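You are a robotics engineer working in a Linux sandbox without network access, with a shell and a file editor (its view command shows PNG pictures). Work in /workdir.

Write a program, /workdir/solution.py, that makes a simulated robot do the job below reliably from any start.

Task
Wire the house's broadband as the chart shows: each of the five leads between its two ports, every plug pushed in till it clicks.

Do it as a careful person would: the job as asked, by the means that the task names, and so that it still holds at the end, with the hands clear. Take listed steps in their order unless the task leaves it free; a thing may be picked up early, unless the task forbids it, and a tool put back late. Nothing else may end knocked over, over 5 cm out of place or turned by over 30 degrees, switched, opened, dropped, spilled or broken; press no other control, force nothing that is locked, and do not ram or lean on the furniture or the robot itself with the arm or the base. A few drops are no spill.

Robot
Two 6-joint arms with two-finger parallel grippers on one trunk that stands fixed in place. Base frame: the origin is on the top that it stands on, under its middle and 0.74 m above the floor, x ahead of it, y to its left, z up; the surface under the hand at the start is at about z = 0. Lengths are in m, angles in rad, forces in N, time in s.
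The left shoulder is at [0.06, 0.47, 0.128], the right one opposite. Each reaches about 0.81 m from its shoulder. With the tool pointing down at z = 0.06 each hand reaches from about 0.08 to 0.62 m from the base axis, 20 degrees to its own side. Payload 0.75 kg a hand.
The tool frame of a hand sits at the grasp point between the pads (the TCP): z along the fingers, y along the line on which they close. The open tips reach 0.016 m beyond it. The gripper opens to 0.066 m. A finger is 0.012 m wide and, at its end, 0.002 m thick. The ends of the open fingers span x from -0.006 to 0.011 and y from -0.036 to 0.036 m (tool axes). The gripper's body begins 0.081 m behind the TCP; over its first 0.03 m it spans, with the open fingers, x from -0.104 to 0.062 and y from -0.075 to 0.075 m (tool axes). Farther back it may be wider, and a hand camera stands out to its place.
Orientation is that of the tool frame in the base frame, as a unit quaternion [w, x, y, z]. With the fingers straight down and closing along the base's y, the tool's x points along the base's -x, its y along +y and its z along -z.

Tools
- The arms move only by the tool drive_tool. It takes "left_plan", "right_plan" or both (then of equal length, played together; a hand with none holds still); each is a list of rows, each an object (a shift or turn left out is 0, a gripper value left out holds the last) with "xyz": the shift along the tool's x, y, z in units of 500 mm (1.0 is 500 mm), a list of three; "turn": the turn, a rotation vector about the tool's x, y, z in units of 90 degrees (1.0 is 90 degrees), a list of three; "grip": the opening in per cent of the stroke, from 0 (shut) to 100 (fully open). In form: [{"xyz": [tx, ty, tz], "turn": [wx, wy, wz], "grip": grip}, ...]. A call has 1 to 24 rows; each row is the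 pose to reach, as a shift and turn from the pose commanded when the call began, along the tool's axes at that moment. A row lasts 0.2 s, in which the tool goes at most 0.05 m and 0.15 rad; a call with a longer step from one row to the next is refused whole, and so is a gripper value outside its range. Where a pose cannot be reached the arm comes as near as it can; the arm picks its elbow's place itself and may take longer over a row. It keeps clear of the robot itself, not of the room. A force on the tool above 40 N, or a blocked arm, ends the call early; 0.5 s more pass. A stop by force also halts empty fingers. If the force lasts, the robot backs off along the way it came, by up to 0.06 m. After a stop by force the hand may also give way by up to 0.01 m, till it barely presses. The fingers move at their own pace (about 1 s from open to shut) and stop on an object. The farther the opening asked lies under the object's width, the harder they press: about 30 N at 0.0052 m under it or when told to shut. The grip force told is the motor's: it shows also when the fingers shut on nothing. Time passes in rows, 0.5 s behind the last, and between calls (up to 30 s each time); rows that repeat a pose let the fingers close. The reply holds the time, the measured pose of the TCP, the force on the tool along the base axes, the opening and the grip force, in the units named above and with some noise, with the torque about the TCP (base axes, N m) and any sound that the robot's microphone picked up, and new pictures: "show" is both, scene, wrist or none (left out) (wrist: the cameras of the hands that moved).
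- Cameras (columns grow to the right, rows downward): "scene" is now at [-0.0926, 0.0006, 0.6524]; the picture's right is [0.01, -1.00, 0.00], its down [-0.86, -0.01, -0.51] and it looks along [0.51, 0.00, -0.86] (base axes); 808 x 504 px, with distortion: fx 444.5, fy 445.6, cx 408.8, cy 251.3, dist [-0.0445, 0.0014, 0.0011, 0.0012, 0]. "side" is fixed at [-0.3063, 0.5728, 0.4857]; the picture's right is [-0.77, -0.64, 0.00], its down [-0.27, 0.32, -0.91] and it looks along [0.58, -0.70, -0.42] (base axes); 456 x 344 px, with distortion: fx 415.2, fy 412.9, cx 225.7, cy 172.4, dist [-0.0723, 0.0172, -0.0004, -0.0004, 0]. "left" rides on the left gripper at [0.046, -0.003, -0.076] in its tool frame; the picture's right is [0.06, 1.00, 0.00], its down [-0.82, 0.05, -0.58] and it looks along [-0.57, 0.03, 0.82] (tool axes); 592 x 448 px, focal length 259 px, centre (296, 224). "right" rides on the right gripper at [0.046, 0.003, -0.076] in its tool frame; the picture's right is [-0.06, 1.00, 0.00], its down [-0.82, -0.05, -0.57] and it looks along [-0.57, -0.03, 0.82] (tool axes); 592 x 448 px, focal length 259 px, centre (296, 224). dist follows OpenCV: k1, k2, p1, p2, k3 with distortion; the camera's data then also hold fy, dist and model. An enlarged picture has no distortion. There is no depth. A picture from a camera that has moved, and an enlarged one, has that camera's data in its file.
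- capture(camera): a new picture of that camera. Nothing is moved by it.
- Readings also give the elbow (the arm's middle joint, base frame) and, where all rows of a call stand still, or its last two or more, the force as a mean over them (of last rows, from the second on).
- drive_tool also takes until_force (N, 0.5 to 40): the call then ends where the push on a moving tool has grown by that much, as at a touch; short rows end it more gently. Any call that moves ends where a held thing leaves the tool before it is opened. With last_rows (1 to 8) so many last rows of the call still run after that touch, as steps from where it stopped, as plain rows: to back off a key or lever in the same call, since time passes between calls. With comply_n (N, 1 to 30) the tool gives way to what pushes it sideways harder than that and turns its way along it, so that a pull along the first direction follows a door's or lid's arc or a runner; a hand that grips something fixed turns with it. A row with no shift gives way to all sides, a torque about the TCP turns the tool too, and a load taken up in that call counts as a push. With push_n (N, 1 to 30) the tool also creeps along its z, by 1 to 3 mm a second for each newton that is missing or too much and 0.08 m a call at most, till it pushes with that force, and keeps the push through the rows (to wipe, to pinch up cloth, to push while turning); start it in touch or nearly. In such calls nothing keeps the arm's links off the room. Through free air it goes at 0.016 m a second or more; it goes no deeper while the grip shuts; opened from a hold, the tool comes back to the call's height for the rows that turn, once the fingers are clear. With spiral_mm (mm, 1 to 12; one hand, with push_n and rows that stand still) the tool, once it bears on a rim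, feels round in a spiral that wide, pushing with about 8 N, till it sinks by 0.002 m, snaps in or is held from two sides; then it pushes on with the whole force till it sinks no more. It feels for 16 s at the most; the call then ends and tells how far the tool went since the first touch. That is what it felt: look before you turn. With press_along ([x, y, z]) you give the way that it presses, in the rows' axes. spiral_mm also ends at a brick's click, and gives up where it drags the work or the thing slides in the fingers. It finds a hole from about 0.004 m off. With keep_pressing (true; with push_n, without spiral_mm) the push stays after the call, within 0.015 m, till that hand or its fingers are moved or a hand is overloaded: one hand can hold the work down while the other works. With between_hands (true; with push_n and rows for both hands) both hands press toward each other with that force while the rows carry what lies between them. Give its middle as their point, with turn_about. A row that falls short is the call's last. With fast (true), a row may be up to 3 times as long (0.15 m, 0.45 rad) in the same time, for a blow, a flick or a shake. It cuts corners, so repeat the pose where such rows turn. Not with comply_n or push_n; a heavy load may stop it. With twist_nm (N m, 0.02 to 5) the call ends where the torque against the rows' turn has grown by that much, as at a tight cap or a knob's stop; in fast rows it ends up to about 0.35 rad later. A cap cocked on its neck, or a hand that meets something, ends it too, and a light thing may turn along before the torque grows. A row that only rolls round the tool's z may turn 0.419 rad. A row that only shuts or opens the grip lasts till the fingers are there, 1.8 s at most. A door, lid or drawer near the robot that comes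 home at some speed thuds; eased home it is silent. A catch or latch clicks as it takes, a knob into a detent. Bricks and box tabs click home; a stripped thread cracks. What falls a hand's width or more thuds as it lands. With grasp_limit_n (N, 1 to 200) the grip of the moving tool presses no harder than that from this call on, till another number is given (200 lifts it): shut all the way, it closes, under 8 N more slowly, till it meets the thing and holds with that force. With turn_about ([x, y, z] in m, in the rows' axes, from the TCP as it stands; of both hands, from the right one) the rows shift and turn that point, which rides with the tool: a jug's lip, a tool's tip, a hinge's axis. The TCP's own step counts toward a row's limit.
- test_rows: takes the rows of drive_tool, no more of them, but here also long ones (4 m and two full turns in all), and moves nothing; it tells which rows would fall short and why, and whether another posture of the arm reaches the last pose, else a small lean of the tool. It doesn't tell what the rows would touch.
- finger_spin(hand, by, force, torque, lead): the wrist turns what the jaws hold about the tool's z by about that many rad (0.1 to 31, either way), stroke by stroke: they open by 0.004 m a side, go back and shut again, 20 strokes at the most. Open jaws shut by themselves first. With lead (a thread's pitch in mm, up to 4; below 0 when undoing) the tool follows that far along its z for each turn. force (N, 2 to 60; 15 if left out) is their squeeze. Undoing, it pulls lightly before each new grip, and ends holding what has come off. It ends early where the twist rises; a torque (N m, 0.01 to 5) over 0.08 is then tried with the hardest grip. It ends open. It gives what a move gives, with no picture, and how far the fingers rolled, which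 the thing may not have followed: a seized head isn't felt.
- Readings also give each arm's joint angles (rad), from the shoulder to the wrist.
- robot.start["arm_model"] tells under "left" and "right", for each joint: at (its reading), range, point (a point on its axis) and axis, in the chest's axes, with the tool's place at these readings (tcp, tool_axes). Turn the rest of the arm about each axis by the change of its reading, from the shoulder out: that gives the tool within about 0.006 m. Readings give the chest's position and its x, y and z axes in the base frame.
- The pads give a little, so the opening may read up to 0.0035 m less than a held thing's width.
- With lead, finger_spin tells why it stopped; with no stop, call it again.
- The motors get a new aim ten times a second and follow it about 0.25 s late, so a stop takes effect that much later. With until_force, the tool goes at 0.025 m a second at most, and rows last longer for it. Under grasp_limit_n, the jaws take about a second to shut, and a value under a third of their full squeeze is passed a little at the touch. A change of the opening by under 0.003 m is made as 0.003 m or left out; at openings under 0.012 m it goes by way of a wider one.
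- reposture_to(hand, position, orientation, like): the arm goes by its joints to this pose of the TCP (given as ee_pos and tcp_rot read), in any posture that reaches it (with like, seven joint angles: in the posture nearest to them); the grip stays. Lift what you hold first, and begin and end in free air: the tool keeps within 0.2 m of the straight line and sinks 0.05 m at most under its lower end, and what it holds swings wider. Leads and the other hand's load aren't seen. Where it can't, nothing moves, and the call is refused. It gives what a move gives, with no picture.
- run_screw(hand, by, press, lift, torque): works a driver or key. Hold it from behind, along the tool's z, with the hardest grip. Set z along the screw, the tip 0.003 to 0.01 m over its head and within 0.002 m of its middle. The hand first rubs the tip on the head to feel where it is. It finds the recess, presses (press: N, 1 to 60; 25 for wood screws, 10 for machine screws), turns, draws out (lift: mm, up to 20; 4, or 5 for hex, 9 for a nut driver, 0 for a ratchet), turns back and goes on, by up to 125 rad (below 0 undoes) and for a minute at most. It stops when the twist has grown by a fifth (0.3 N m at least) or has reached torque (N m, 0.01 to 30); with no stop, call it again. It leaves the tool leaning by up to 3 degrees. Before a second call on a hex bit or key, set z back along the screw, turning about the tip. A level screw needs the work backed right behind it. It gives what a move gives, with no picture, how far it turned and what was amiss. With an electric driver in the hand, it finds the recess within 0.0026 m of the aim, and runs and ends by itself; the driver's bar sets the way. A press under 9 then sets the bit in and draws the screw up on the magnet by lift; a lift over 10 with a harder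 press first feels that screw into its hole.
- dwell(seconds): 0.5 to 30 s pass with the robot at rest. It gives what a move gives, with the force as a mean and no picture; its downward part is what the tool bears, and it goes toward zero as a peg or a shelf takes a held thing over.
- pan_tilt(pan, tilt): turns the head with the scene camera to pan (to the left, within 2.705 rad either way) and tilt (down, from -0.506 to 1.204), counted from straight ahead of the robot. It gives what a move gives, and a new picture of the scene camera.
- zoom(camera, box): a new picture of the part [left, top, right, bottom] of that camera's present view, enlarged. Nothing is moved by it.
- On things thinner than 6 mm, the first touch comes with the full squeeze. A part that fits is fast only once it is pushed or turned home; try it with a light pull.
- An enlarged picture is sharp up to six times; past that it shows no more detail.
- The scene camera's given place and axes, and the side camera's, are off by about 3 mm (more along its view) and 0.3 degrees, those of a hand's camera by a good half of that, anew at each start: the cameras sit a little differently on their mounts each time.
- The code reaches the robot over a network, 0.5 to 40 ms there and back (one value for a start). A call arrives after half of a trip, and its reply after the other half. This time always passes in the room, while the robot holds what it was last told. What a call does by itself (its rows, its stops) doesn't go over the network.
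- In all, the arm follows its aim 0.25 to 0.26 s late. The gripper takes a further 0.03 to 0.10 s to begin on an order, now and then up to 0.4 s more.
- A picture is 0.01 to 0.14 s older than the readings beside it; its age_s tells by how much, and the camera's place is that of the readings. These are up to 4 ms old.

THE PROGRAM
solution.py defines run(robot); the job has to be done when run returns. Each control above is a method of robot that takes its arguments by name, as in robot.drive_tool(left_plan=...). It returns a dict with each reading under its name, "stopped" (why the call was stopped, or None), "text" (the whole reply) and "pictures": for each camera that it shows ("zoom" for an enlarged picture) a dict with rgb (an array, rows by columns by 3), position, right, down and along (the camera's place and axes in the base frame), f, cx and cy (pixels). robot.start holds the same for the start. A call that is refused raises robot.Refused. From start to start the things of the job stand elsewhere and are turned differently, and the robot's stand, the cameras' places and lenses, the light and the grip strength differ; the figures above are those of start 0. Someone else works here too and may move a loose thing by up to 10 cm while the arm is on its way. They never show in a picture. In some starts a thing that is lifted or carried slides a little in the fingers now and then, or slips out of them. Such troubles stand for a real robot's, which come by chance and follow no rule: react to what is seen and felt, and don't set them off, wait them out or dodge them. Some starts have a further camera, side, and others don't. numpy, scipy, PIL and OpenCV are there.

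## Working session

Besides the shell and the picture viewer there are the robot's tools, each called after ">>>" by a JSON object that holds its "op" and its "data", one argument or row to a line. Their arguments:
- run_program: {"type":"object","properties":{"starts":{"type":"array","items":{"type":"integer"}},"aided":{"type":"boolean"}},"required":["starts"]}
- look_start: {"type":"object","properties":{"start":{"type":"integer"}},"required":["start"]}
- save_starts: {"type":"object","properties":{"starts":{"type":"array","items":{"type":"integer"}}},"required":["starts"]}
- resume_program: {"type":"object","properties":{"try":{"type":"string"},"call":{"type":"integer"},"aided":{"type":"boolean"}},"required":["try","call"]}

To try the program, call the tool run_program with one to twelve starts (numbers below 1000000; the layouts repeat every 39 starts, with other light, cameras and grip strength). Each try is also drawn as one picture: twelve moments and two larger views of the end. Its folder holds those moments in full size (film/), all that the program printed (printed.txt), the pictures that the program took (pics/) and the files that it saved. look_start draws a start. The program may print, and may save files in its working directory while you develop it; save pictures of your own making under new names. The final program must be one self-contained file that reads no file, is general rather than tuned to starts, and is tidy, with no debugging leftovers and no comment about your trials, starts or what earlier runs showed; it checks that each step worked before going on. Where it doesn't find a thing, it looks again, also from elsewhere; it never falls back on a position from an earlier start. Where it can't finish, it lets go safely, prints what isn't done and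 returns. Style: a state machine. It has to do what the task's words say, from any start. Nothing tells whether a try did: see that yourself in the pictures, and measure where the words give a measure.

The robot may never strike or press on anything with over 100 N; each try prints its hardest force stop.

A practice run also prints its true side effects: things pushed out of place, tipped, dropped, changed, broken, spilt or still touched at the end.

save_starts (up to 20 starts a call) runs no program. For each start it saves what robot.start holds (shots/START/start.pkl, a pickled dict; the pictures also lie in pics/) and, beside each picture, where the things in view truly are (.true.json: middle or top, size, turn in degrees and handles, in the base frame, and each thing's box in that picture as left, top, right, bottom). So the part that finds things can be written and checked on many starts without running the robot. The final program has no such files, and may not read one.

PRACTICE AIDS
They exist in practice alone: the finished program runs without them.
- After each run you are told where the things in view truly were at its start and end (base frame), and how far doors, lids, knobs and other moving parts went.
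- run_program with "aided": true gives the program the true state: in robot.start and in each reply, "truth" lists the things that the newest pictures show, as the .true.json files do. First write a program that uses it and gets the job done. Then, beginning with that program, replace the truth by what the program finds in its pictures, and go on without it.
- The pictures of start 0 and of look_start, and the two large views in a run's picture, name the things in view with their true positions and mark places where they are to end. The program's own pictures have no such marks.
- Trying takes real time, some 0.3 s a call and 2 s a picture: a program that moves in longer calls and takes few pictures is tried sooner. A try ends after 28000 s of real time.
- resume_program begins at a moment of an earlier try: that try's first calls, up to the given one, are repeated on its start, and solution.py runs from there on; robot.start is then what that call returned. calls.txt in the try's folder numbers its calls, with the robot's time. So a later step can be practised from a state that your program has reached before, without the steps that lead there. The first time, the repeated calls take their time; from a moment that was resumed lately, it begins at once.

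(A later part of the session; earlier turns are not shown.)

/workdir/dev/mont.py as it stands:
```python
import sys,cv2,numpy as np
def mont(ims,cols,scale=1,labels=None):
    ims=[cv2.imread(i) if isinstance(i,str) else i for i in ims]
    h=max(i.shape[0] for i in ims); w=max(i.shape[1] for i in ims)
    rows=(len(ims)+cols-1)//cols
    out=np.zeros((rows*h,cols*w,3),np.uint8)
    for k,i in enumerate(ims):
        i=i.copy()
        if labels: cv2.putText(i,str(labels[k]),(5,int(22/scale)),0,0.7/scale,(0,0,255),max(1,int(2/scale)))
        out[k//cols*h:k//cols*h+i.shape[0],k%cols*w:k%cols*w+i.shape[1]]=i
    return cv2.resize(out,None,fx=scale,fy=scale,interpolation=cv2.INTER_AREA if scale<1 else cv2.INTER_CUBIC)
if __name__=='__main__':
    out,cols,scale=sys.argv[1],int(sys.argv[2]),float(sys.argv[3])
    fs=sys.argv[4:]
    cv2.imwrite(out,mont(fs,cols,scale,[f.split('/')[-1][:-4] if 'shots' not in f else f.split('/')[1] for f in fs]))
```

View /workdir/dev/v/m.png

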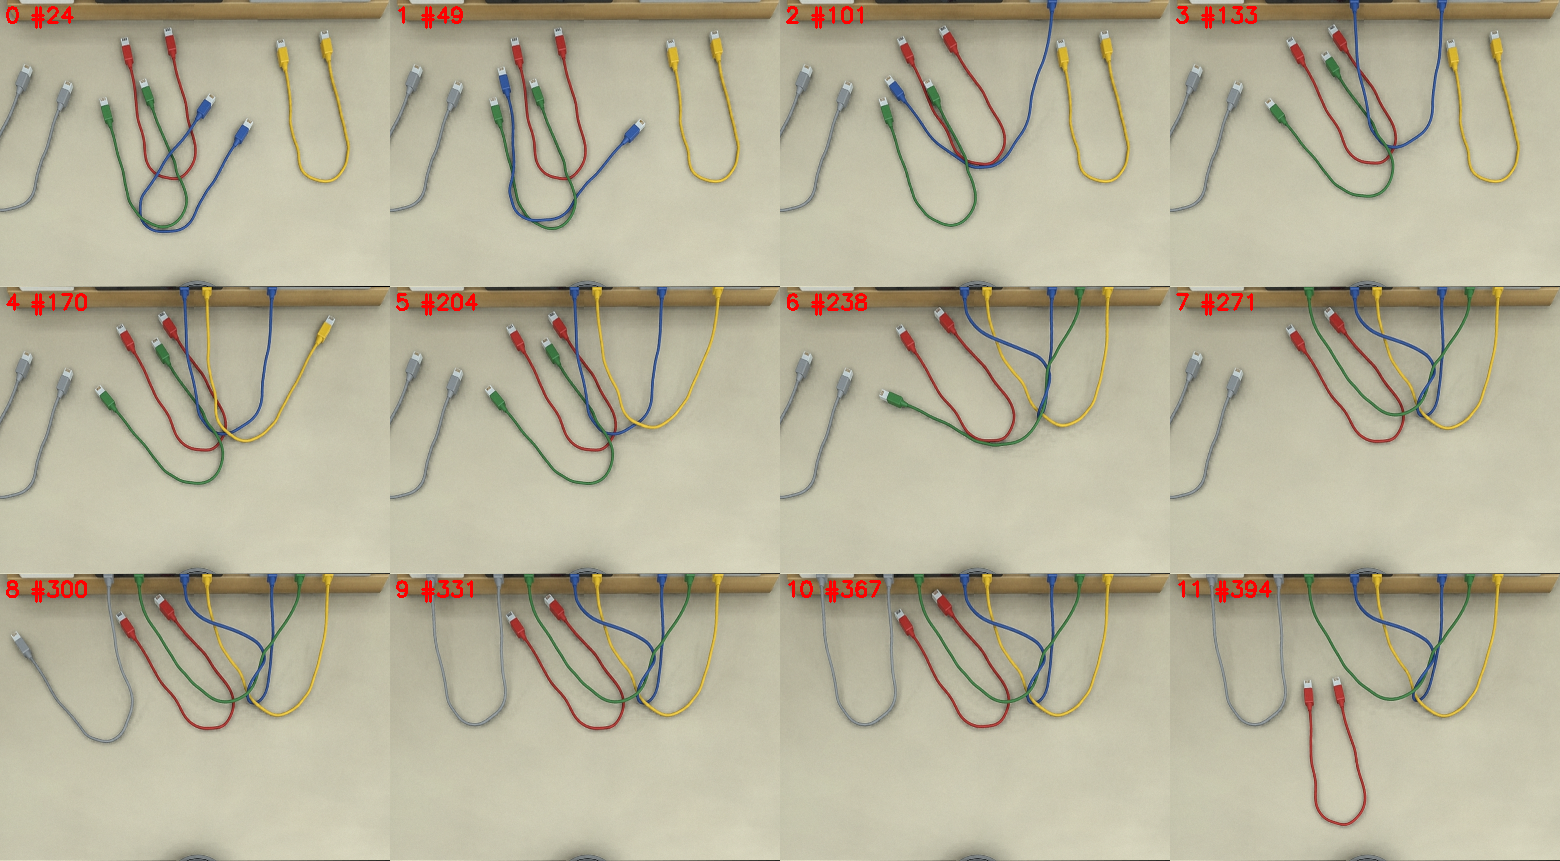

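```bash
cd /workdir/dev && python3 top.py 079_start223 11,12,13,14,15,16,17,18,19,20,22,23 0.05 0.52 -0.32 0.32; awk '$1>540 && $1<760' ../runs/079_start223/log.txt | cut -c1-220 | grep -v ' way ' | head -150
```

```text
61 surveys
      540.3 go r moved [-176 171 -707 -10 503 -254] err [-1 -18 31 -3 -15 5] lead [-2 12 -46 -1 18 -7] tcp [0 -2 1] q [ 1.04  0.71  0.62 -0.16  1.83  1.94]
      544.2 go r moved [-948 -1325 1529 181 -204 -1851] err [8 -3 7 2 -1 9] lead [-10 -8 -7 2 4 -12] tcp [-2 2 -2] q [ 0.09 -0.61  2.16  0.02  1.62  0.09]
544.2 state survey 
   544.2 survey red>LAN 2 shift220 30.0 | red>ROOM 4 shift235 31.0 | red>ROOM 4 shift220 31.5 | red>LAN 2 shift235 32.5 | red>ROOM 4 shift250 32.5 | red>ROOM 4 draw165 35.2 | red>ROOM 4 draw175 35.2 | red>ROOM 4 draw195 
544.2 step red LAN 2 left shift 0.22 
544.2 state hover 
      553.3 go l moved [1102 1375 -1303 -23 37 2608] err [0 -16 31 3 -17 -1] lead [-0 10 -30 -2 14 4] tcp [-1 2 -0] q [ 1.19  0.79  0.83 -0.04  1.65  2.67]
   553.3 cord 0.821 [-3.3 -1.6 6.3 -0.0 0.0 10.0] s080
553.3 state descend 
      554.7 go l moved [-16 48 -115 19 69 155] err [-1 -6 8 -0 -4 -4] lead [-1 -0 -23 3 8 7] tcp [0 1 1] q [ 1.17  0.84  0.72 -0.02  1.72  2.83]
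      556.7 go l moved [-9 -13 208 -3 -181 0] err [-5 6 1 -1 4 -4] lead [3 -12 -1 -0 -6 6] tcp [2 3 -3] q [ 1.16  0.83  0.93 -0.02  1.54  2.83]
      557.8 go l moved [9 2 -39 4 27 6] err [0 3 -18 2 17 -1] lead [2 -42 3 1 -13 3] tcp [-0 -1 4] q [ 1.17  0.83  0.89 -0.02  1.57  2.83]
      559.0 go l moved [-5 -1 31 -1 -25 -5] err [-2 4 -9 1 11 -2] lead [-1 -43 10 -5 -13 -0] tcp [0 0 1] q [ 1.16  0.82  0.93 -0.02  1.54  2.83]
   561.0 cord 0.808 [-0.8 -0.5 1.2 0.0 -0.0 -0.0] s081
561.0 state straddle 
      562.4 go l moved [-0 6 12 -2 -18 -0] err [-1 1 -0 1 8 -1] lead [3 -7 1 -4 -10 4] tcp [-0 2 -0] q [ 1.16  0.83  0.94 -0.02  1.52  2.83]
   562.4 down [1.6 0.2 -0.1 0.0 0.0 0.0] [-0.2  1.   2.3] 
      564.0 go l moved [-1 3 32 1 -37 -2] err [-1 2 -0 2 6 -3] lead [0 -8 1 -4 -8 5] tcp [-1 1 -1] q [ 1.16  0.83  0.97 -0.02  1.48  2.83]
   564.0 down [1.2 0.4 -0.8 0.0 0.0 0.0] [ 0.7 -2.1  4.8] 
      565.1 go l moved [-1 -10 18 -1 -19 -1] err [0 -9 7 0 -1 -2] lead [1 -26 -7 -3 -2 4] tcp [-1 1 3] q [ 1.16  0.82  0.99 -0.02  1.47  2.83]
   565.1 down [0.7 0.5 2.9 0.0 0.0 0.0] [ 3.2 -7.2  4.9] 
565.1 state grasp 
   566.0 width 0.0032 
   566.0 pinch red {'grey': 0.0, 'blue': 0.0, 'green': 0.0, 'yellow': 0.0, 'red': 1.2} s082
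566.0 state lift 
566.0 trouble lift the left arm does not reach that far 
566.0 state recover 
      568.0 go l moved [0 2 -2 -1 1 -1] err [0 0 0 0 -0 0] lead [0 -23 -7 -0 1 0] tcp [0 0 0] q [ 1.16  0.83  0.99 -0.03  1.47  2.83]
568.0 state lay_down 
   568.0 lay [0.12 0.05 0.02] [0.3  0.05 0.02] 0.14 
      576.9 go l moved [291 -387 663 -24 -277 -134] err [-3 -0 2 -2 -1 1] lead [5 -4 -1 4 -1 2] tcp [1 1 -0] q [ 1.46  0.44  1.65 -0.05  1.19  2.7 ]
      578.0 go l moved [-1 3 6 1 -10 -0] err [-3 -3 3 -2 0 -1] lead [5 -2 -2 4 -3 0] tcp [1 1 0] q [ 1.46  0.44  1.66 -0.05  1.18  2.69]
      579.2 go l moved [1 9 -1 2 -6 1] err [-1 0 0 -0 2 1] lead [3 -4 -10 3 -5 2] tcp [0 1 -0] q [ 1.46  0.45  1.66 -0.05  1.18  2.7 ]
579.2 state let_go 
580.1 state withdraw 
      585.2 go l moved [-386 62 -682 -46 589 -415] err [-3 -0 -1 2 -1 1] lead [1 -5 -15 -6 5 -4] tcp [1 0 0] q [ 1.07  0.51  0.98 -0.09  1.77  2.28]
      589.1 go l moved [-996 -1086 1157 78 -148 -2222] err [-4 4 0 3 -2 -3] lead [2 -15 -1 -0 5 1] tcp [1 0 -1] q [ 0.08 -0.58  2.13 -0.02  1.62  0.06]
589.1 state survey 
   589.1 survey red>LAN 2 wire0 26.2 | red>ROOM 4 wire0 26.5 | red>LAN 2 lay0 27.7 | red>LAN 2 lay30 27.9 | red>ROOM 4 lay0 28.0 | red>ROOM 4 lay30 28.2 | red>LAN 2 lay45 28.5 | red>ROOM 4 lay45 28.8 | red>LAN 2 lay55 28
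589.1 step red LAN 2 left wire 0 
589.1 state hover 
      597.1 go l moved [1186 845 -321 -556 -587 1537] err [3 0 -1 -1 6 4] lead [-3 -4 2 -5 -9 -1] tcp [-1 0 0] q [ 1.26  0.27  1.81 -0.57  1.03  1.6 ]
   597.1 plug 0.952 True 0.91 [6.0 2.0 -0.2 0.4 -1.2 0.6] s084
597.1 state descend 
      598.6 go l moved [-20 2 -3 -0 -7 -9] err [-1 -1 -0 -1 3 -0] lead [-2 -3 -15 -0 -6 -2] tcp [0 1 1] q [ 1.24  0.27  1.81 -0.57  1.03  1.59]
      600.5 go l moved [-58 98 25 -57 -130 40] err [3 -1 7 -9 -1 13] lead [-5 -3 -5 3 -2 -10] tcp [-1 1 -1] q [ 1.19  0.37  1.83 -0.63  0.9   1.63]
   601.6 plug 0.926 True 0.923 [-0.6 0.2 1.0 0.5 -1.5 0.2] s085
601.6 state straddle 
      603.1 go l moved [-7 11 -5 -2 -12 -4] err [-1 -2 3 0 -5 -2] lead [-2 -2 -17 -6 2 -1] tcp [-0 -0 -0] q [ 1.18  0.38  1.83 -0.62  0.88  1.62]
   603.1 down [-0.2 0.0 -0.0 0.0 0.0 0.0] [-1.8  4.1  0.2] 
      604.9 go l moved [-19 33 -4 -12 -32 2] err [-2 -2 -0 5 -1 -8] lead [-0 -2 -14 -11 -2 11] tcp [0 0 1] q [ 1.16  0.41  1.83 -0.64  0.85  1.62]
   604.9 down [0.3 0.1 0.6 0.0 0.0 0.0] [-2.2  4.   2.5] 
604.9 state grasp 
   605.8 width 0.0128 
605.8 state lift 
      608.8 go l moved [59 -158 -61 90 211 -96] err [-1 7 -3 -1 -1 5] lead [1 -36 -13 1 4 -7] tcp [1 -1 -2] q [ 1.22  0.26  1.76 -0.56  1.07  1.54]
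   608.8 held True 0.931 [-3.0 0.1 1.0 0.0 -0.9 0.1] s086
608.8 state carry 
      612.4 go l moved [-253 349 -458 85 -47 -371] err [-4 2 5 1 -6 -0] lead [1 -7 -5 -7 2 3] tcp [1 1 -2] q [ 0.97  0.61  1.31 -0.47  1.02  1.17]
   612.4 held True 0.926 [-3.4 0.1 1.2 0.1 -0.9 0.1] s087
   612.4 sight 62 1 [-25.3 0.9 -2.5 -0.0 0.1 0.1] s088
612.4 state line_up 
      614.5 go l moved [-26 30 -66 18 19 -46] err [-1 -1 -1 6 2 -4] lead [-1 -5 -15 -5 1 1] tcp [-0 0 1] q [ 0.94  0.64  1.24 -0.46  1.04  1.12]
   614.5 at [-9.1 0.1 0.5 -0.1 0.2 0.0] 
   614.5 held True 0.966 [-3.0 0.1 1.0 -0.0 -0.9 0.2] s089
   614.5 sight 30 1 [-8.5 0.5 0.7 -0.2 0.2 0.1] s090
      616.2 go l moved [-7 16 -27 -2 10 -13] err [-1 1 -4 3 5 -3] lead [-1 -6 -12 -9 -2 0] tcp [0 0 1] q [ 0.93  0.65  1.22 -0.46  1.05  1.11]
   616.2 try [-2.8 0.1 0.3 0.1 0.1 0.1] 
616.2 state enter 
      617.5 go l moved [-3 12 -20 -2 2 -4] err [4 3 -6 -0 4 2] lead [-6 -9 -10 -4 -8 -5] tcp [-1 -2 1] q [ 0.93  0.66  1.2  -0.46  1.05  1.1 ]
   617.5 in 0 [0.6 -2.1 0.1 -0.0 -0.2 -0.1] [-3.8  3.3  1.4] 
      618.9 go l moved [-0 1 -1 4 -1 -6] err [5 -2 2 3 -1 -2] lead [-21 -10 -11 -6 -4 -0] tcp [-2 -2 0] q [ 0.93  0.66  1.2  -0.45  1.04  1.09]
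   618.9 in 2 [0.6 -2.3 -0.2 -0.1 -0.0 -0.4] [-6.   3.2  0.9] 
      620.2 go l moved [-1 2 -1 3 0 -4] err [4 -1 -0 5 0 -7] lead [-38 -5 -18 -20 -2 9] tcp [-2 -2 0] q [ 0.93  0.66  1.2  -0.45  1.05  1.09]
   620.2 in 4.5 [0.7 -2.4 -0.3 -0.0 0.1 -0.5] [-7.9  0.9  1.4] 
      621.6 go l moved [0 2 -1 -1 0 4] err [5 -1 0 3 0 -0] lead [-56 -7 -12 -22 -6 3] tcp [-2 -2 0] q [ 0.93  0.66  1.2  -0.45  1.05  1.1 ]
   621.6 in 7 [0.7 -2.5 -0.2 -0.1 -0.0 -0.3] [-11.    0.5   2.7] 
      626.1 go l moved [-6 2 -0 -2 -2 -3] err [-1 -1 1 -0 -2 -2] lead [-38 -6 -20 -14 1 4] tcp [0 0 0] q [ 0.92  0.66  1.2  -0.46  1.04  1.09]
   626.1 in 6 [3.6 0.0 -0.3 -0.0 -0.2 -0.2] [-8.5  3.9 -2. ] 
      630.5 go l moved [-9 3 -4 1 -15 -9] err [-4 -5 11 -2 -19 -4] lead [-48 -2 -31 -16 16 7] tcp [2 1 0] q [ 0.92  0.67  1.2  -0.46  1.03  1.09]
   630.5 in 8 [8.3 0.1 -0.3 -0.4 -0.5 -0.5] [-10.3   1.7  -2.1] 
630.5 state push_home 
      631.8 go l moved [0 13 -28 12 28 -9] err [3 -4 5 5 2 1] lead [-61 -3 -25 -20 -5 -4] tcp [-3 -1 0] q [ 0.92  0.68  1.17 -0.44  1.06  1.08]
      636.2 go l moved [-2 -3 6 -4 -13 1] err [-1 -4 7 2 -10 -2] lead [-78 -4 -28 -29 5 4] tcp [0 -0 0] q [ 0.91  0.67  1.18 -0.45  1.04  1.08]
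   636.2 push 12 [9.5 -0.4 -0.3 -0.3 -0.1 -0.3] [-13.1  -0.7   1.7] False False 0.00837 
      640.5 go l moved [-1 0 -2 1 -3 -4] err [-0 -6 11 2 -12 -4] lead [-100 -2 -34 -34 4 6] tcp [-1 -0 0] q [ 0.91  0.67  1.18 -0.45  1.04  1.07]
   640.5 push 15 [9.8 -0.6 -0.2 -0.3 -0.1 -0.5] [-19.1   2.4   1.4] False False 0.00719 
   644.9 text heard: snap 
      644.9 go l moved [-4 5 -10 0 -1 -5] err [-4 -2 4 3 -14 -8] lead [-104 -6 -28 -37 6 11] tcp [2 -0 0] q [ 0.91  0.68  1.17 -0.45  1.04  1.07]
   644.9 push 18 [12.9 -0.6 -0.3 -0.4 -0.3 -0.5] [-19.4   2.9  -1.5] False True 0.00689 
   645.8 relaxed [13.0 0.3 -0.6 -0.4 -0.3 -0.5] [ 1.9 -3.   0. ] True 
645.8 state seated 
645.8 state let_go 
647.0 state withdraw 
      650.0 go l moved [0 -51 -321 62 338 -162] err [-0 -2 5 5 -6 -1] lead [0 -3 -22 -5 8 -2] tcp [-1 -1 -0] q [ 0.91  0.63  0.85 -0.39  1.38  0.91]
      654.1 go l moved [-838 -1209 1291 370 238 -860] err [-10 -2 9 3 -7 -5] lead [7 -9 -9 -1 10 3] tcp [-0 1 -2] q [ 0.07 -0.58  2.14 -0.02  1.61  0.05]
654.1 state survey 
   654.1 survey red>ROOM 4 wire0 2.3 | red>ROOM 4 lay0 3.8 | red>ROOM 4 draw125 4.8 | red>ROOM 4 draw135 4.8 | red>ROOM 4 draw145 5.0 | red>ROOM 4 draw155 5.0 | red>ROOM 4 draw165 5.2 | red>ROOM 4 draw175 5.2 | red>ROOM 
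654.1 step red ROOM 4 right wire 0 
654.1 state hover 
      662.7 go r moved [1019 1228 -914 -533 -513 1255] err [1 -3 6 0 -3 -0] lead [-1 -2 -6 -6 -1 3] tcp [-1 -0 -0] q [ 1.11  0.61  1.24 -0.51  1.1   1.35]
   662.7 plug 0.982 True 0.917 [2.3 0.1 -4.1 -0.8 0.3 -2.1] s092
662.7 state descend 
      664.2 go r moved [0 33 -49 -8 31 33] err [0 5 -10 -3 7 -1] lead [-2 -10 -6 -3 -4 3] tcp [1 1 1] q [ 1.11  0.65  1.19 -0.52  1.14  1.38]
      666.2 go r moved [-41 80 5 -14 -109 7] err [5 -5 1 -2 -9 4] lead [-7 -1 -17 -4 6 -1] tcp [-1 4 3] q [ 1.07  0.73  1.2  -0.53  1.03  1.39]
      667.3 go r moved [-6 -1 18 -10 -14 2] err [4 -1 3 -7 -9 1] lead [-6 -5 -3 2 6 -3] tcp [-1 2 0] q [ 1.07  0.73  1.21 -0.54  1.02  1.39]
   668.8 plug 0.821 False 0.902 [-0.8 -0.6 3.4 -2.5 -0.5 -0.4] s093
668.8 state straddle 
      671.0 go r moved [0 12 -25 14 20 7] err [5 2 -6 2 1 1] lead [-8 -8 -10 -2 1 2] tcp [-2 3 0] q [ 1.07  0.74  1.18 -0.53  1.04  1.39]
      672.3 go r moved [-3 -5 7 -5 -3 -3] err [7 2 -9 0 6 -1] lead [-9 -41 9 -6 -10 -2] tcp [-2 3 1] q [ 1.06  0.74  1.19 -0.53  1.04  1.39]
      673.7 go r moved [-1 -7 15 -4 -14 2] err [7 -4 1 -4 -3 1] lead [-9 -35 -1 -1 -1 2] tcp [-2 3 2] q [ 1.06  0.73  1.2  -0.54  1.03  1.39]
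   673.7 down [-0.2 -0.1 0.9 0.0 0.0 0.0] [ 4.2  7.5 -2. ] 
      675.4 go r moved [-7 33 -29 1 -18 1] err [6 -4 -7 1 -7 -1] lead [-8 -2 -9 -1 4 1] tcp [-1 6 5] q [ 1.06  0.77  1.17 -0.53  1.01  1.39]
      677.1 go r moved [-1 -16 28 -7 -15 1] err [11 -11 -6 -2 -2 -4] lead [-13 -28 6 -4 -2 7] tcp [-3 7 9] q [ 1.05  0.75  1.2  -0.54  1.    1.39]
      678.9 go r moved [1 4 1 1 -7 1] err [15 -6 -7 -1 -6 -1] lead [-17 0 7 1 4 3] tcp [-5 9 6] q [ 1.05  0.75  1.2  -0.54  0.99  1.39]
   678.9 down [-2.5 2.4 2.8 0.0 0.0 0.0] [-0.8  2.8  6.5] 
678.9 state grasp 
   683.6 width 0.0142 
683.6 state lift 
   686.9 stopped stopped in row 11 (right hand): the held thing left the tool; the commanded pose is now the measured one 
686.9 trouble lift the right arm stopped in row 11 (right hand): the held thing left the tool 
686.9 state recover 
      689.9 go r moved [-2 -1 2 -0 -2 1] err [0 0 0 0 0 0] lead [0 -22 -8 -3 -1 0] tcp [0 0 0] q [ 1.1   0.63  1.16 -0.5   1.17  1.33]
689.9 state let_go 
690.6 state withdraw 
      693.2 go r moved [-29 8 -312 45 256 -168] err [-0 -2 3 -0 -0 2] lead [-2 -4 -19 0 2 -5] tcp [-0 -0 0] q [ 1.07  0.63  0.85 -0.46  1.42  1.16]
      697.3 go r moved [-971 -1258 1323 481 189 -1057] err [19 -11 17 1 -6 22] lead [-21 1 -17 2 9 -25] tcp [-3 3 -3] q [ 0.1  -0.62  2.17  0.02  1.61  0.1 ]
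697.3 state survey 
   697.3 survey red>ROOM 4 wire0 4.3 | red>ROOM 4 draw55 4.5 | red>ROOM 4 draw65 4.7 | red>ROOM 4 draw75 4.8 | red>ROOM 4 draw85 4.8 | red>ROOM 4 draw95 5.0 | red>ROOM 4 draw135 5.3 | red>ROOM 4 draw45 5.4 | red>ROOM 4 d
697.3 step red ROOM 4 right wire 0 
697.3 state hover 
      705.8 go r moved [1015 1280 -999 -544 -346 1468] err [1 2 -2 0 4 -1] lead [-1 -8 2 -7 -7 4] tcp [-1 -0 -1] q [ 1.12  0.66  1.17 -0.52  1.27  1.57]
   705.8 plug 0.711 False 0.688 [-9.2 1.7 -6.7 -1.8 29.2 3.2] s095
   705.8 plug 0.619 False 0.779 [-27.7 0.5 10.4 1.6 29.2 -4.7] s096
   705.8 plug 0.524 False 0.716 [-41.5 2.6 22.4 25.5 31.5 -13.5] s097
   705.8 plug 0.402 False 0.688 [-50.0 4.5 37.8 19.7 -20.4 -7.4] s098
   705.8 overturned 
705.8 state descend 
      715.1 go r moved [-244 132 -357 534 256 -438] err [-4 -7 12 -1 -9 -3] lead [1 1 -28 4 12 1] tcp [2 -2 0] q [0.87 0.79 0.81 0.01 1.52 1.14]
      717.0 go r moved [3 36 110 3 -143 -5] err [-0 2 1 1 -3 -4] lead [3 -8 -1 1 -1 4] tcp [-0 0 -1] q [0.88 0.82 0.92 0.02 1.38 1.13]
   718.2 plug 0.67 False 0.667 [-2.4 9.9 -0.9 1.8 32.2 8.1] s099
718.2 state straddle 
      723.9 go r moved [43 -75 158 -168 -191 -169] err [-22 7 -5 -5 6 7] lead [24 -46 5 0 -10 -10] tcp [10 -9 -2] q [ 0.92  0.75  1.08 -0.15  1.19  0.96]
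      726.1 go r moved [18 -4 -6 1 6 14] err [-18 -1 2 -2 -1 6] lead [21 -33 -18 4 3 -3] tcp [8 -7 0] q [ 0.94  0.75  1.07 -0.15  1.19  0.98]
      727.6 go r moved [1 -1 9 -0 -11 2] err [-18 -3 8 -3 -8 5] lead [20 -3 -16 4 4 -8] tcp [8 -7 -1] q [ 0.94  0.75  1.08 -0.15  1.18  0.98]
   727.6 down [2.1 -0.8 0.2 0.0 0.0 0.0] [ 2.4 -1.5  2.4] 
      729.4 go r moved [-5 7 9 4 -29 -21] err [-4 -14 -1 1 2 -2] lead [2 8 1 1 -6 -0] tcp [3 -0 8] q [ 0.93  0.76  1.09 -0.15  1.16  0.95]
      731.1 go r moved [8 1 10 -9 -23 17] err [0 -12 -4 -6 -9 8] lead [2 6 4 2 5 -5] tcp [3 3 9] q [ 0.94  0.76  1.1  -0.16  1.13  0.97]
      732.6 go r moved [-9 2 23 6 -12 1] err [-6 -0 0 -1 -13 8] lead [4 -6 0 3 12 -11] tcp [4 -0 0] q [ 0.93  0.76  1.12 -0.15  1.12  0.97]
   732.6 down [2.0 -2.7 -2.1 0.0 0.0 0.0] [5.5 6.9 8.4] 
```

View /workdir/dev/v/m.png

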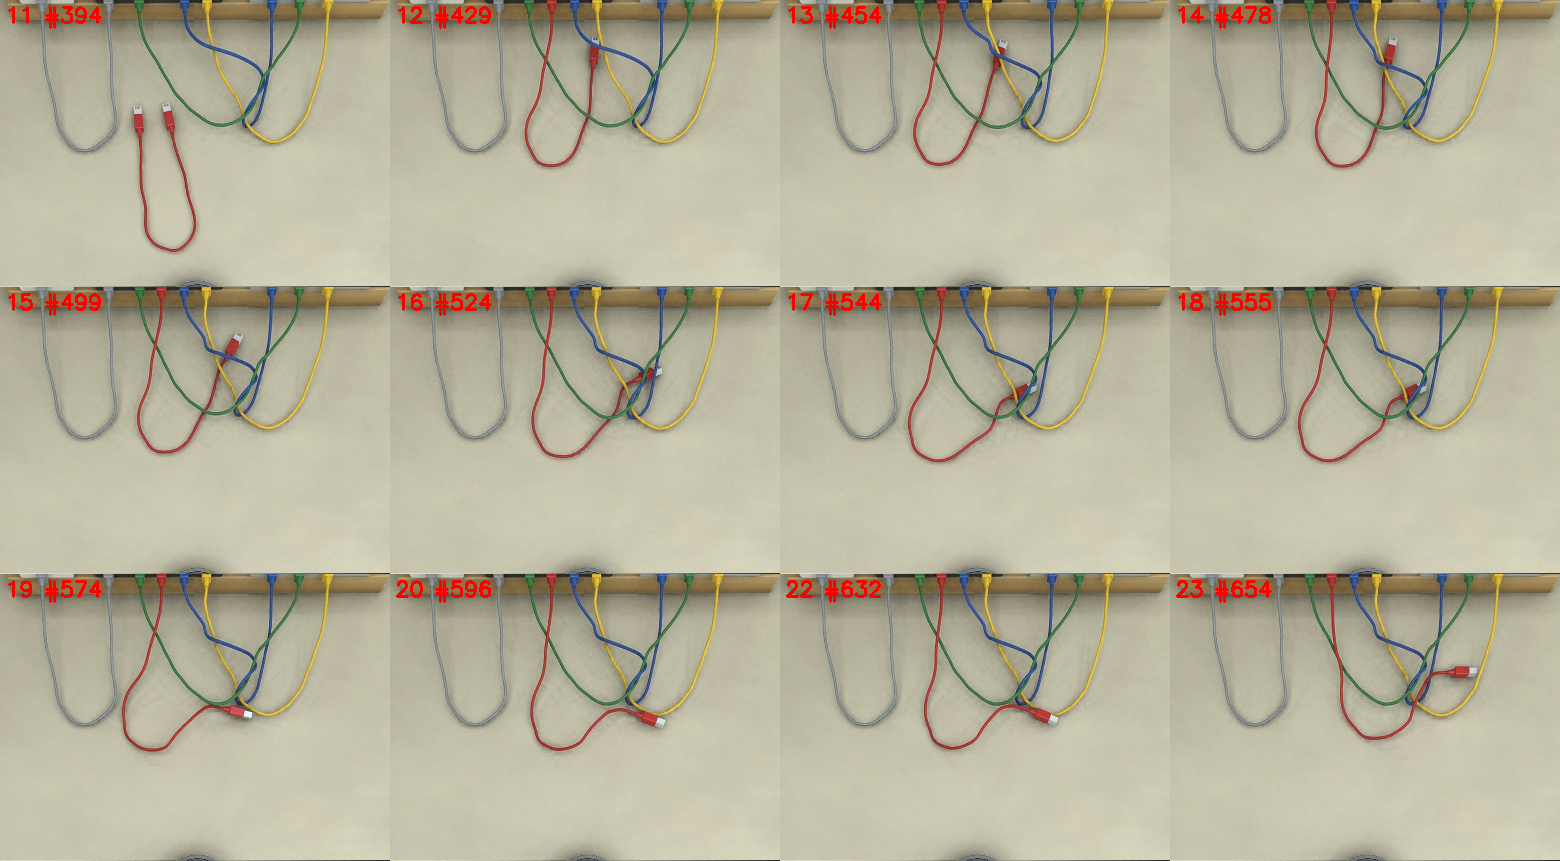

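```bash
cd /workdir/dev && cat mont.py | head -20; ls ../runs/079_start223 | grep -E 's(09[1-9]|10[0-9]|11[0-2])'; python3 - <<'E'
import glob,cv2
from mont import mont
fs=[f for k in (92,93,95,99,101,102,103,105,106,107,109,110) for f in glob.glob(f'/workdir/runs/079_start223/s{k:03d}_*')]
cv2.imwrite('v/m.png',mont([cv2.resize(cv2.imread(f),(400,300)) for f in fs],4,1,[f.split('/')[-1] for f in fs]))
E
awk '$1>732 && $1<860' ../runs/079_start223/log.txt | cut -c1-200 | grep -v ' way ' | head -120
```

```text
import sys,cv2,numpy as np
def mont(ims,cols,scale=1,labels=None):
    ims=[cv2.imread(i) if isinstance(i,str) else i for i in ims]
    h=max(i.shape[0] for i in ims); w=max(i.shape[1] for i in ims)
    rows=(len(ims)+cols-1)//cols
    out=np.zeros((rows*h,cols*w,3),np.uint8)
    for k,i in enumerate(ims):
        i=i.copy()
        if labels: cv2.putText(i,str(labels[k]),(5,int(22/scale)),0,0.7/scale,(0,0,255),max(1,int(2/scale)))
        out[k//cols*h:k//cols*h+i.shape[0],k%cols*w:k%cols*w+i.shape[1]]=i
    return cv2.resize(out,None,fx=scale,fy=scale,interpolation=cv2.INTER_AREA if scale<1 else cv2.INTER_CUBIC)
if __name__=='__main__':
    out,cols,scale=sys.argv[1],int(sys.argv[2]),float(sys.argv[3])
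    fs=sys.argv[4:]
    cv2.imwrite(out,mont(fs,cols,scale,[f.split('/')[-1][:-4] if 'shots' not in f else f.split('/')[1] for f in fs]))
s091.pkl
s091_survey.jpg
s092.pkl
s092_plug.jpg
s093.pkl
s093_plug.jpg
s094.pkl
s094_survey.jpg
s095.pkl
s095_plug.jpg
s096.pkl
s096_plug.jpg
s097.pkl
s097_plug.jpg
s098.pkl
s098_plug.jpg
s099.pkl
s099_plug.jpg
s100.pkl
s100_survey.jpg
s101.pkl
s101_cord.jpg
s102.pkl
s102_cord.jpg
s103_pinch.jpg
s104.pkl
s104_survey.jpg
s105.pkl
s105_cord.jpg
s106.pkl
s106_cord.jpg
s107.pkl
s107_cord.jpg
s108.pkl
s108_cord.jpg
s109.pkl
s109_cord.jpg
s110_pinch.jpg
s111.pkl
s111_survey.jpg
s112.pkl
s112_cord.jpg
      732.6 go r moved [-9 2 23 6 -12 1] err [-6 -0 0 -1 -13 8] lead [4 -6 0 3 12 -11] tcp [4 -0 0] q [ 0.93  0.76  1.12 -0.15  1.12  0.97]
   732.6 down [2.0 -2.7 -2.1 0.0 0.0 0.0] [5.5 6.9 8.4] 
732.6 state grasp 
   733.6 width 0.013 
733.6 state lift 
      736.5 go r moved [15 -95 -105 7 201 -17] err [-2 6 -8 0 1 -2] lead [2 -45 -8 1 1 -0] tcp [2 0 -1] q [ 0.95  0.66  1.01 -0.14  1.33  0.95]
736.5 state lay_down 
   736.5 lay [ 0.39 -0.01  0.02] [ 0.39 -0.01  0.02] 0.088 
      740.6 go r moved [156 32 247 -415 -265 568] err [-16 -9 6 -10 -10 5] lead [16 3 -6 4 7 -2] tcp [9 -5 4] q [ 1.1   0.7   1.26 -0.56  1.07  1.52]
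      742.4 go r moved [-2 16 -8 -8 -6 14] err [-18 -1 -8 -13 -3 11] lead [21 -5 -8 13 -0 -9] tcp [11 -4 4] q [ 1.1   0.71  1.25 -0.56  1.06  1.54]
      744.1 go r moved [-4 -1 13 -8 -17 2] err [-22 -6 -1 -15 -10 7] lead [25 -0 1 15 7 -10] tcp [13 -5 5] q [ 1.1   0.71  1.26 -0.57  1.05  1.54]
744.1 state let_go 
745.2 state withdraw 
      748.8 go r moved [-28 -71 -431 83 423 -282] err [0 6 -9 -1 1 4] lead [-3 -12 -7 1 2 -6] tcp [1 1 -1] q [ 1.07  0.65  0.83 -0.48  1.47  1.25]
      752.9 go r moved [-987 -1256 1321 501 143 -1164] err [3 2 -4 1 -1 4] lead [-6 -13 4 2 4 -7] tcp [1 1 1] q [ 0.09 -0.61  2.15  0.02  1.62  0.09]
752.9 state survey 
   752.9 survey red>ROOM 4 draw95 5.5 | red>ROOM 4 draw85 5.5 | red>ROOM 4 draw105 5.5 | red>ROOM 4 draw145 6.0 | red>ROOM 4 draw155 6.0 | red>ROOM 4 draw165 6.2 | red>ROOM 4 draw175 6.2 | red>ROOM 4 
752.9 step red ROOM 4 right draw 0.085 
752.9 state hover 
      762.4 go r moved [1172 1087 -648 -577 -547 1466] err [2 4 -3 -2 -3 4] lead [-2 -9 3 -4 -0 -1] tcp [-0 1 -1] q [ 1.26  0.48  1.5  -0.56  1.07  1.55]
   762.4 cord 0.812 [-0.3 -0.5 0.3 0.0 -0.0 0.0] s101
762.4 state descend 
      763.6 go r moved [-2 -5 3 4 2 -8] err [0 3 -3 1 -1 -2] lead [-3 -37 4 -1 4 -0] tcp [0 1 -1] q [ 1.26  0.47  1.5  -0.55  1.07  1.55]
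      765.6 go r moved [-51 80 22 -32 -109 19] err [1 -3 8 -1 -1 1] lead [-3 -2 -7 -5 -2 2] tcp [-1 -2 -1] q [ 1.21  0.55  1.53 -0.59  0.96  1.57]
   766.7 cord 0.816 [-1.0 0.0 0.7 -0.0 0.0 0.0] s102
766.7 state straddle 
      768.1 go r moved [-7 5 -10 1 -12 -3] err [-1 -5 -3 2 -4 -5] lead [-1 -0 -12 -8 1 7] tcp [1 2 3] q [ 1.2   0.56  1.51 -0.59  0.95  1.57]
      769.5 go r moved [1 1 21 -11 -8 20] err [0 -1 5 -3 -3 6] lead [2 -4 -4 -3 -0 -3] tcp [-0 -1 -1] q [ 1.2   0.57  1.53 -0.6   0.94  1.58]
      770.8 go r moved [-1 -1 -8 6 8 -5] err [-0 -3 9 -4 -6 11] lead [1 -2 -24 4 9 -13] tcp [-0 -1 -1] q [ 1.2   0.56  1.53 -0.59  0.95  1.58]
   770.8 down [-0.3 -1.1 -0.6 0.0 0.0 0.0] [-1.3 -4.2  0.6] 
      772.4 go r moved [-11 23 -12 0 -13 -14] err [1 -0 -3 2 2 -4] lead [-3 -5 -12 -8 -5 1] tcp [-0 1 1] q [ 1.19  0.59  1.51 -0.59  0.94  1.57]
   772.4 down [-0.3 0.7 0.9 0.0 0.0 0.0] [-2.  -3.9  1.5] 
      773.7 go r moved [1 3 6 -8 -7 4] err [6 -6 4 -4 2 -1] lead [-8 0 -3 -2 -5 4] tcp [-2 1 2] q [ 1.19  0.59  1.52 -0.6   0.93  1.57]
   773.7 down [-2.4 0.5 1.9 0.0 0.0 0.0] [-3.  -0.1  8.6] 
773.7 state grasp 
   774.6 width 0.0029 
   774.6 pinch red {'grey': 0.0, 'blue': 0.0, 'green': 0.0, 'yellow': 0.0, 'red': 1.15} s103
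774.6 state draw_out 
      777.1 go r moved [56 -58 51 -5 32 80] err [-25 -9 4 -11 -5 4] lead [27 -25 -3 7 8 -1] tcp [12 -5 4] q [ 1.25  0.53  1.57 -0.61  0.96  1.65]
777.1 state let_go 
778.0 state withdraw 
      781.8 go r moved [-139 -57 -462 134 378 -408] err [-1 8 -16 4 7 -2] lead [-1 -13 -0 -4 -5 -1] tcp [1 2 1] q [ 1.11  0.47  1.11 -0.48  1.35  1.24]
      785.7 go r moved [-1043 -1089 1040 496 265 -1170] err [-13 -4 3 1 -3 -12] lead [11 -6 -3 3 6 9] tcp [-0 -2 -0] q [ 0.07 -0.62  2.15  0.02  1.62  0.07]
785.7 state survey 
   785.7 survey red>ROOM 4 draw95 6.0 | red>ROOM 4 draw135 6.3 | red>ROOM 4 draw145 6.5 | red>ROOM 4 draw155 6.5 | red>ROOM 4 draw165 6.7 | red>ROOM 4 draw105 6.7 | red>ROOM 4 draw175 6.8 | red>ROOM 4
785.7 step red ROOM 4 right draw 0.095 
785.7 state hover 
      795.1 go r moved [1233 1197 -836 -546 -326 1705] err [2 -5 11 0 -1 8] lead [-2 -1 -10 -7 -1 -5] tcp [-2 -2 -1] q [ 1.3   0.58  1.32 -0.53  1.29  1.78]
   795.1 cord 0.554 [0.2 0.5 -0.2 0.0 -0.0 -0.0] s105
   795.1 cord 0.667 [7.4 0.4 0.0 0.0 -0.0 -0.0] s106
   795.1 cord 0.629 [17.7 0.8 -0.2 0.0 -0.0 -0.0] s107
   795.1 cord 0.522 [12.9 2.4 13.7 -0.0 0.0 5.0] s108
795.1 state descend 
      796.4 go r moved [-18 8 -18 -0 -0 -19] err [-0 3 -8 2 5 1] lead [-2 -8 -8 -8 -8 -4] tcp [0 1 1] q [ 1.29  0.59  1.3  -0.53  1.29  1.76]
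      798.3 go r moved [-50 52 61 -25 -125 17] err [1 -3 1 2 0 1] lead [-3 -3 0 -8 -3 2] tcp [-1 0 1] q [ 1.24  0.64  1.36 -0.55  1.16  1.78]
   799.5 cord 0.488 [1.7 0.5 -1.2 0.0 -0.0 -0.0] s109
799.5 state straddle 
      800.9 go r moved [-8 10 4 -5 -11 -5] err [3 -1 4 -1 2 1] lead [-5 -5 -3 -5 -5 -4] tcp [-1 -1 -1] q [ 1.23  0.65  1.36 -0.56  1.15  1.77]
      802.0 go r moved [-1 3 -8 2 3 -4] err [4 1 -0 -1 3 1] lead [-6 -6 -15 1 -2 -3] tcp [-2 0 -0] q [ 1.23  0.66  1.35 -0.56  1.16  1.77]
   802.0 down [-0.8 0.8 0.2 0.0 0.0 0.0] [-2.4 -5.5 -0.2] 
      803.6 go r moved [-11 11 23 -9 -33 9] err [4 -2 11 -5 -7 6] lead [-6 -4 -10 -1 4 -3] tcp [-2 -1 -2] q [ 1.22  0.67  1.38 -0.57  1.12  1.78]
   803.6 down [-1.3 -1.2 -1.8 0.0 0.0 0.0] [-0.2  0.   2.4] 
      804.7 go r moved [-0 2 -3 -1 -1 -4] err [7 -5 4 -3 1 1] lead [-9 -1 -19 3 -3 -4] tcp [-3 1 2] q [ 1.22  0.67  1.37 -0.57  1.12  1.78]
   804.7 down [-3.0 0.0 1.5 0.0 0.0 0.0] [-3.2 -6.4  4.6] 
804.7 state grasp 
   805.6 width 0.0029 
   805.6 pinch red {'grey': 0.0, 'blue': 0.0, 'green': 0.23, 'yellow': 0.0, 'red': 0.88} s110
805.6 state draw_out 
   809.2 stopped stopped in row 15 (right hand): the arm was blocked; the commanded pose is now the measured one 
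809.2 trouble draw_out the right arm stopped in row 15 (right hand): the arm was blocked 
809.2 state recover 
      811.1 go r moved [-1 0 0 -2 -0 -0] err [-1 -0 1 -0 -1 -1] lead [1 -21 -8 -3 2 1] tcp [1 -0 -0] q [ 1.26  0.68  1.32 -0.57  1.25  1.93]
811.1 state lay_down 
   811.1 lay [ 0.3  -0.04  0.02] [ 0.35 -0.06  0.02] 0.135 
      816.5 go r moved [1 -100 172 4 -105 -60] err [-16 -1 6 -9 -3 1] lead [18 -4 -5 2 1 1] tcp [8 -5 -1] q [ 1.26  0.58  1.49 -0.57  1.14  1.87]
      818.1 go r moved [-1 5 -2 -1 -12 8] err [-17 -2 1 -6 -7 4] lead [20 -3 -16 6 5 -2] tcp [8 -3 1] q [ 1.26  0.58  1.49 -0.57  1.13  1.88]
      819.6 go r moved [-0 3 9 0 1 -2] err [-17 -3 5 -3 1 -1] lead [20 -2 -8 3 1 1] tcp [7 -6 0] q [ 1.26  0.59  1.5  -0.57  1.13  1.88]
819.6 state let_go 
820.6 state withdraw 
      824.5 go r moved [-146 -55 -476 67 386 -406] err [-5 -6 11 5 -8 -4] lead [3 1 -27 -5 11 2] tcp [1 -2 -1] q [ 1.12  0.53  1.02 -0.5   1.52  1.48]
      828.5 go r moved [-1046 -1150 1137 527 95 -1404] err [-9 -1 4 3 -2 -10] lead [6 -9 -4 0 5 7] tcp [-0 -1 -1] q [ 0.07 -0.61  2.16  0.02  1.62  0.07]
828.5 state survey 
   828.5 survey red>ROOM 4 draw85 10.3 | red>ROOM 4 draw95 10.4 | red>ROOM 4 draw105 10.6 | red>ROOM 4 draw115 10.7 | red>ROOM 4 draw125 10.8 | red>ROOM 4 draw135 10.8 | red>ROOM 4 draw145 10.9 | red>
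828.5 step red ROOM 4 right draw 0.085 
828.5 state hover 
      837.5 go r moved [1294 1384 -1172 -461 20 2049] err [2 1 9 4 -8 5] lead [-2 -7 -8 -4 5 -2] tcp [-2 -0 -3] q [ 1.37  0.77  0.99 -0.44  1.64  2.12]
   837.5 cord 0.831 [-7.3 -0.4 6.6 -0.0 0.0 0.0] s112
837.5 state descend 
      838.7 go r moved [10 14 -55 -0 46 -8] err [1 4 -4 2 4 1] lead [2 -10 -11 -8 0 -4] tcp [-1 0 -1] q [ 1.38  0.78  0.93 -0.44  1.68  2.12]
      840.7 go r moved [-41 -18 196 -13 -180 43] err [1 -3 20 -2 -13 10] lead [-4 -25 -19 -4 11 -8] tcp [-1 -2 -4] q [ 1.34  0.77  1.13 -0.45  1.5   2.16]
      841.8 go r moved [-0 6 -37 3 26 -16] err [0 -0 2 2 -0 0] lead [-3 -6 -17 -2 5 -3] tcp [-1 -0 -0] q [ 1.34  0.77  1.09 -0.45  1.53  2.14]
   843.0 cord 0.78 [0.9 1.0 -0.7 0.0 -0.0 0.0] s113
843.0 state straddle 
      844.8 go r moved [-6 5 39 -5 -43 13] err [2 -1 3 2 -1 -1] lead [-4 -5 -2 -8 -1 4] tcp [-1 -0 -1] q [ 1.33  0.78  1.13 -0.45  1.48  2.16]
   844.8 down [-0.8 -0.9 -0.6 0.0 0.0 0.0] [ 0.4 -0.3  0.7] 
      846.3 go r moved [-11 5 29 -5 -32 6] err [0 -0 5 1 -4 -1] lead [-3 -5 -4 -7 2 4] tcp [-0 -1 -1] q [ 1.32  0.78  1.16 -0.45  1.45  2.16]
   846.3 down [0.0 -0.7 -1.3 0.0 0.0 0.0] [-0.5 -1.   0.7] 
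      847.5 go r moved [1 1 4 -4 -2 2] err [5 -1 -2 -1 6 -2] lead [-7 -4 3 -5 -8 4] tcp [-2 1 1] q [ 1.32  0.78  1.16 -0.46  1.45  2.16]
   847.5 down [-1.9 -0.9 1.4 0.0 0.0 0.0] [-1.7  1.   9.5] 
847.5 state grasp 
   848.6 width 0.0032 
   848.6 pinch red {'grey': 0.0, 'blue': 0.0, 'green': 0.0, 'yellow': 0.0, 'red': 1.2} s114
848.6 state draw_out 
      851.0 go r moved [57 70 -174 25 115 16] err [-2 1 -4 2 3 -1] lead [5 -7 -11 -2 1 3] tcp [1 -0 0] q [ 1.38  0.85  0.99 -0.43  1.56  2.18]
851.0 state let_go 
852.0 state withdraw 
      855.1 go r moved [-97 22 -422 -48 312 -267] err [-2 -11 19 3 -12 2] lead [-1 4 -34 -9 16 -4] tcp [1 -1 0] q [ 1.29  0.88  0.56 -0.48  1.88  1.91]
      859.3 go r moved [-1189 -1489 1585 501 -261 -1811] err [14 1 -3 1 -2 17] lead [-16 -11 -13 2 5 -19] tcp [1 3 1] q [ 0.1  -0.61  2.15  0.02  1.62  0.1 ]
859.3 state survey 
   859.3 survey red>ROOM 4 draw65 10.7 | red>ROOM 4 draw75 10.8 | red>ROOM 4 draw85 10.8 | red>ROOM 4 draw95 10.9 | red>ROOM 4 draw105 11.1 | red>ROOM 4 draw115 11.2 | red>ROOM 4 draw125 11.2 | red>RO
859.3 step red ROOM 4 right draw 0.065 
859.3 state hover 
```

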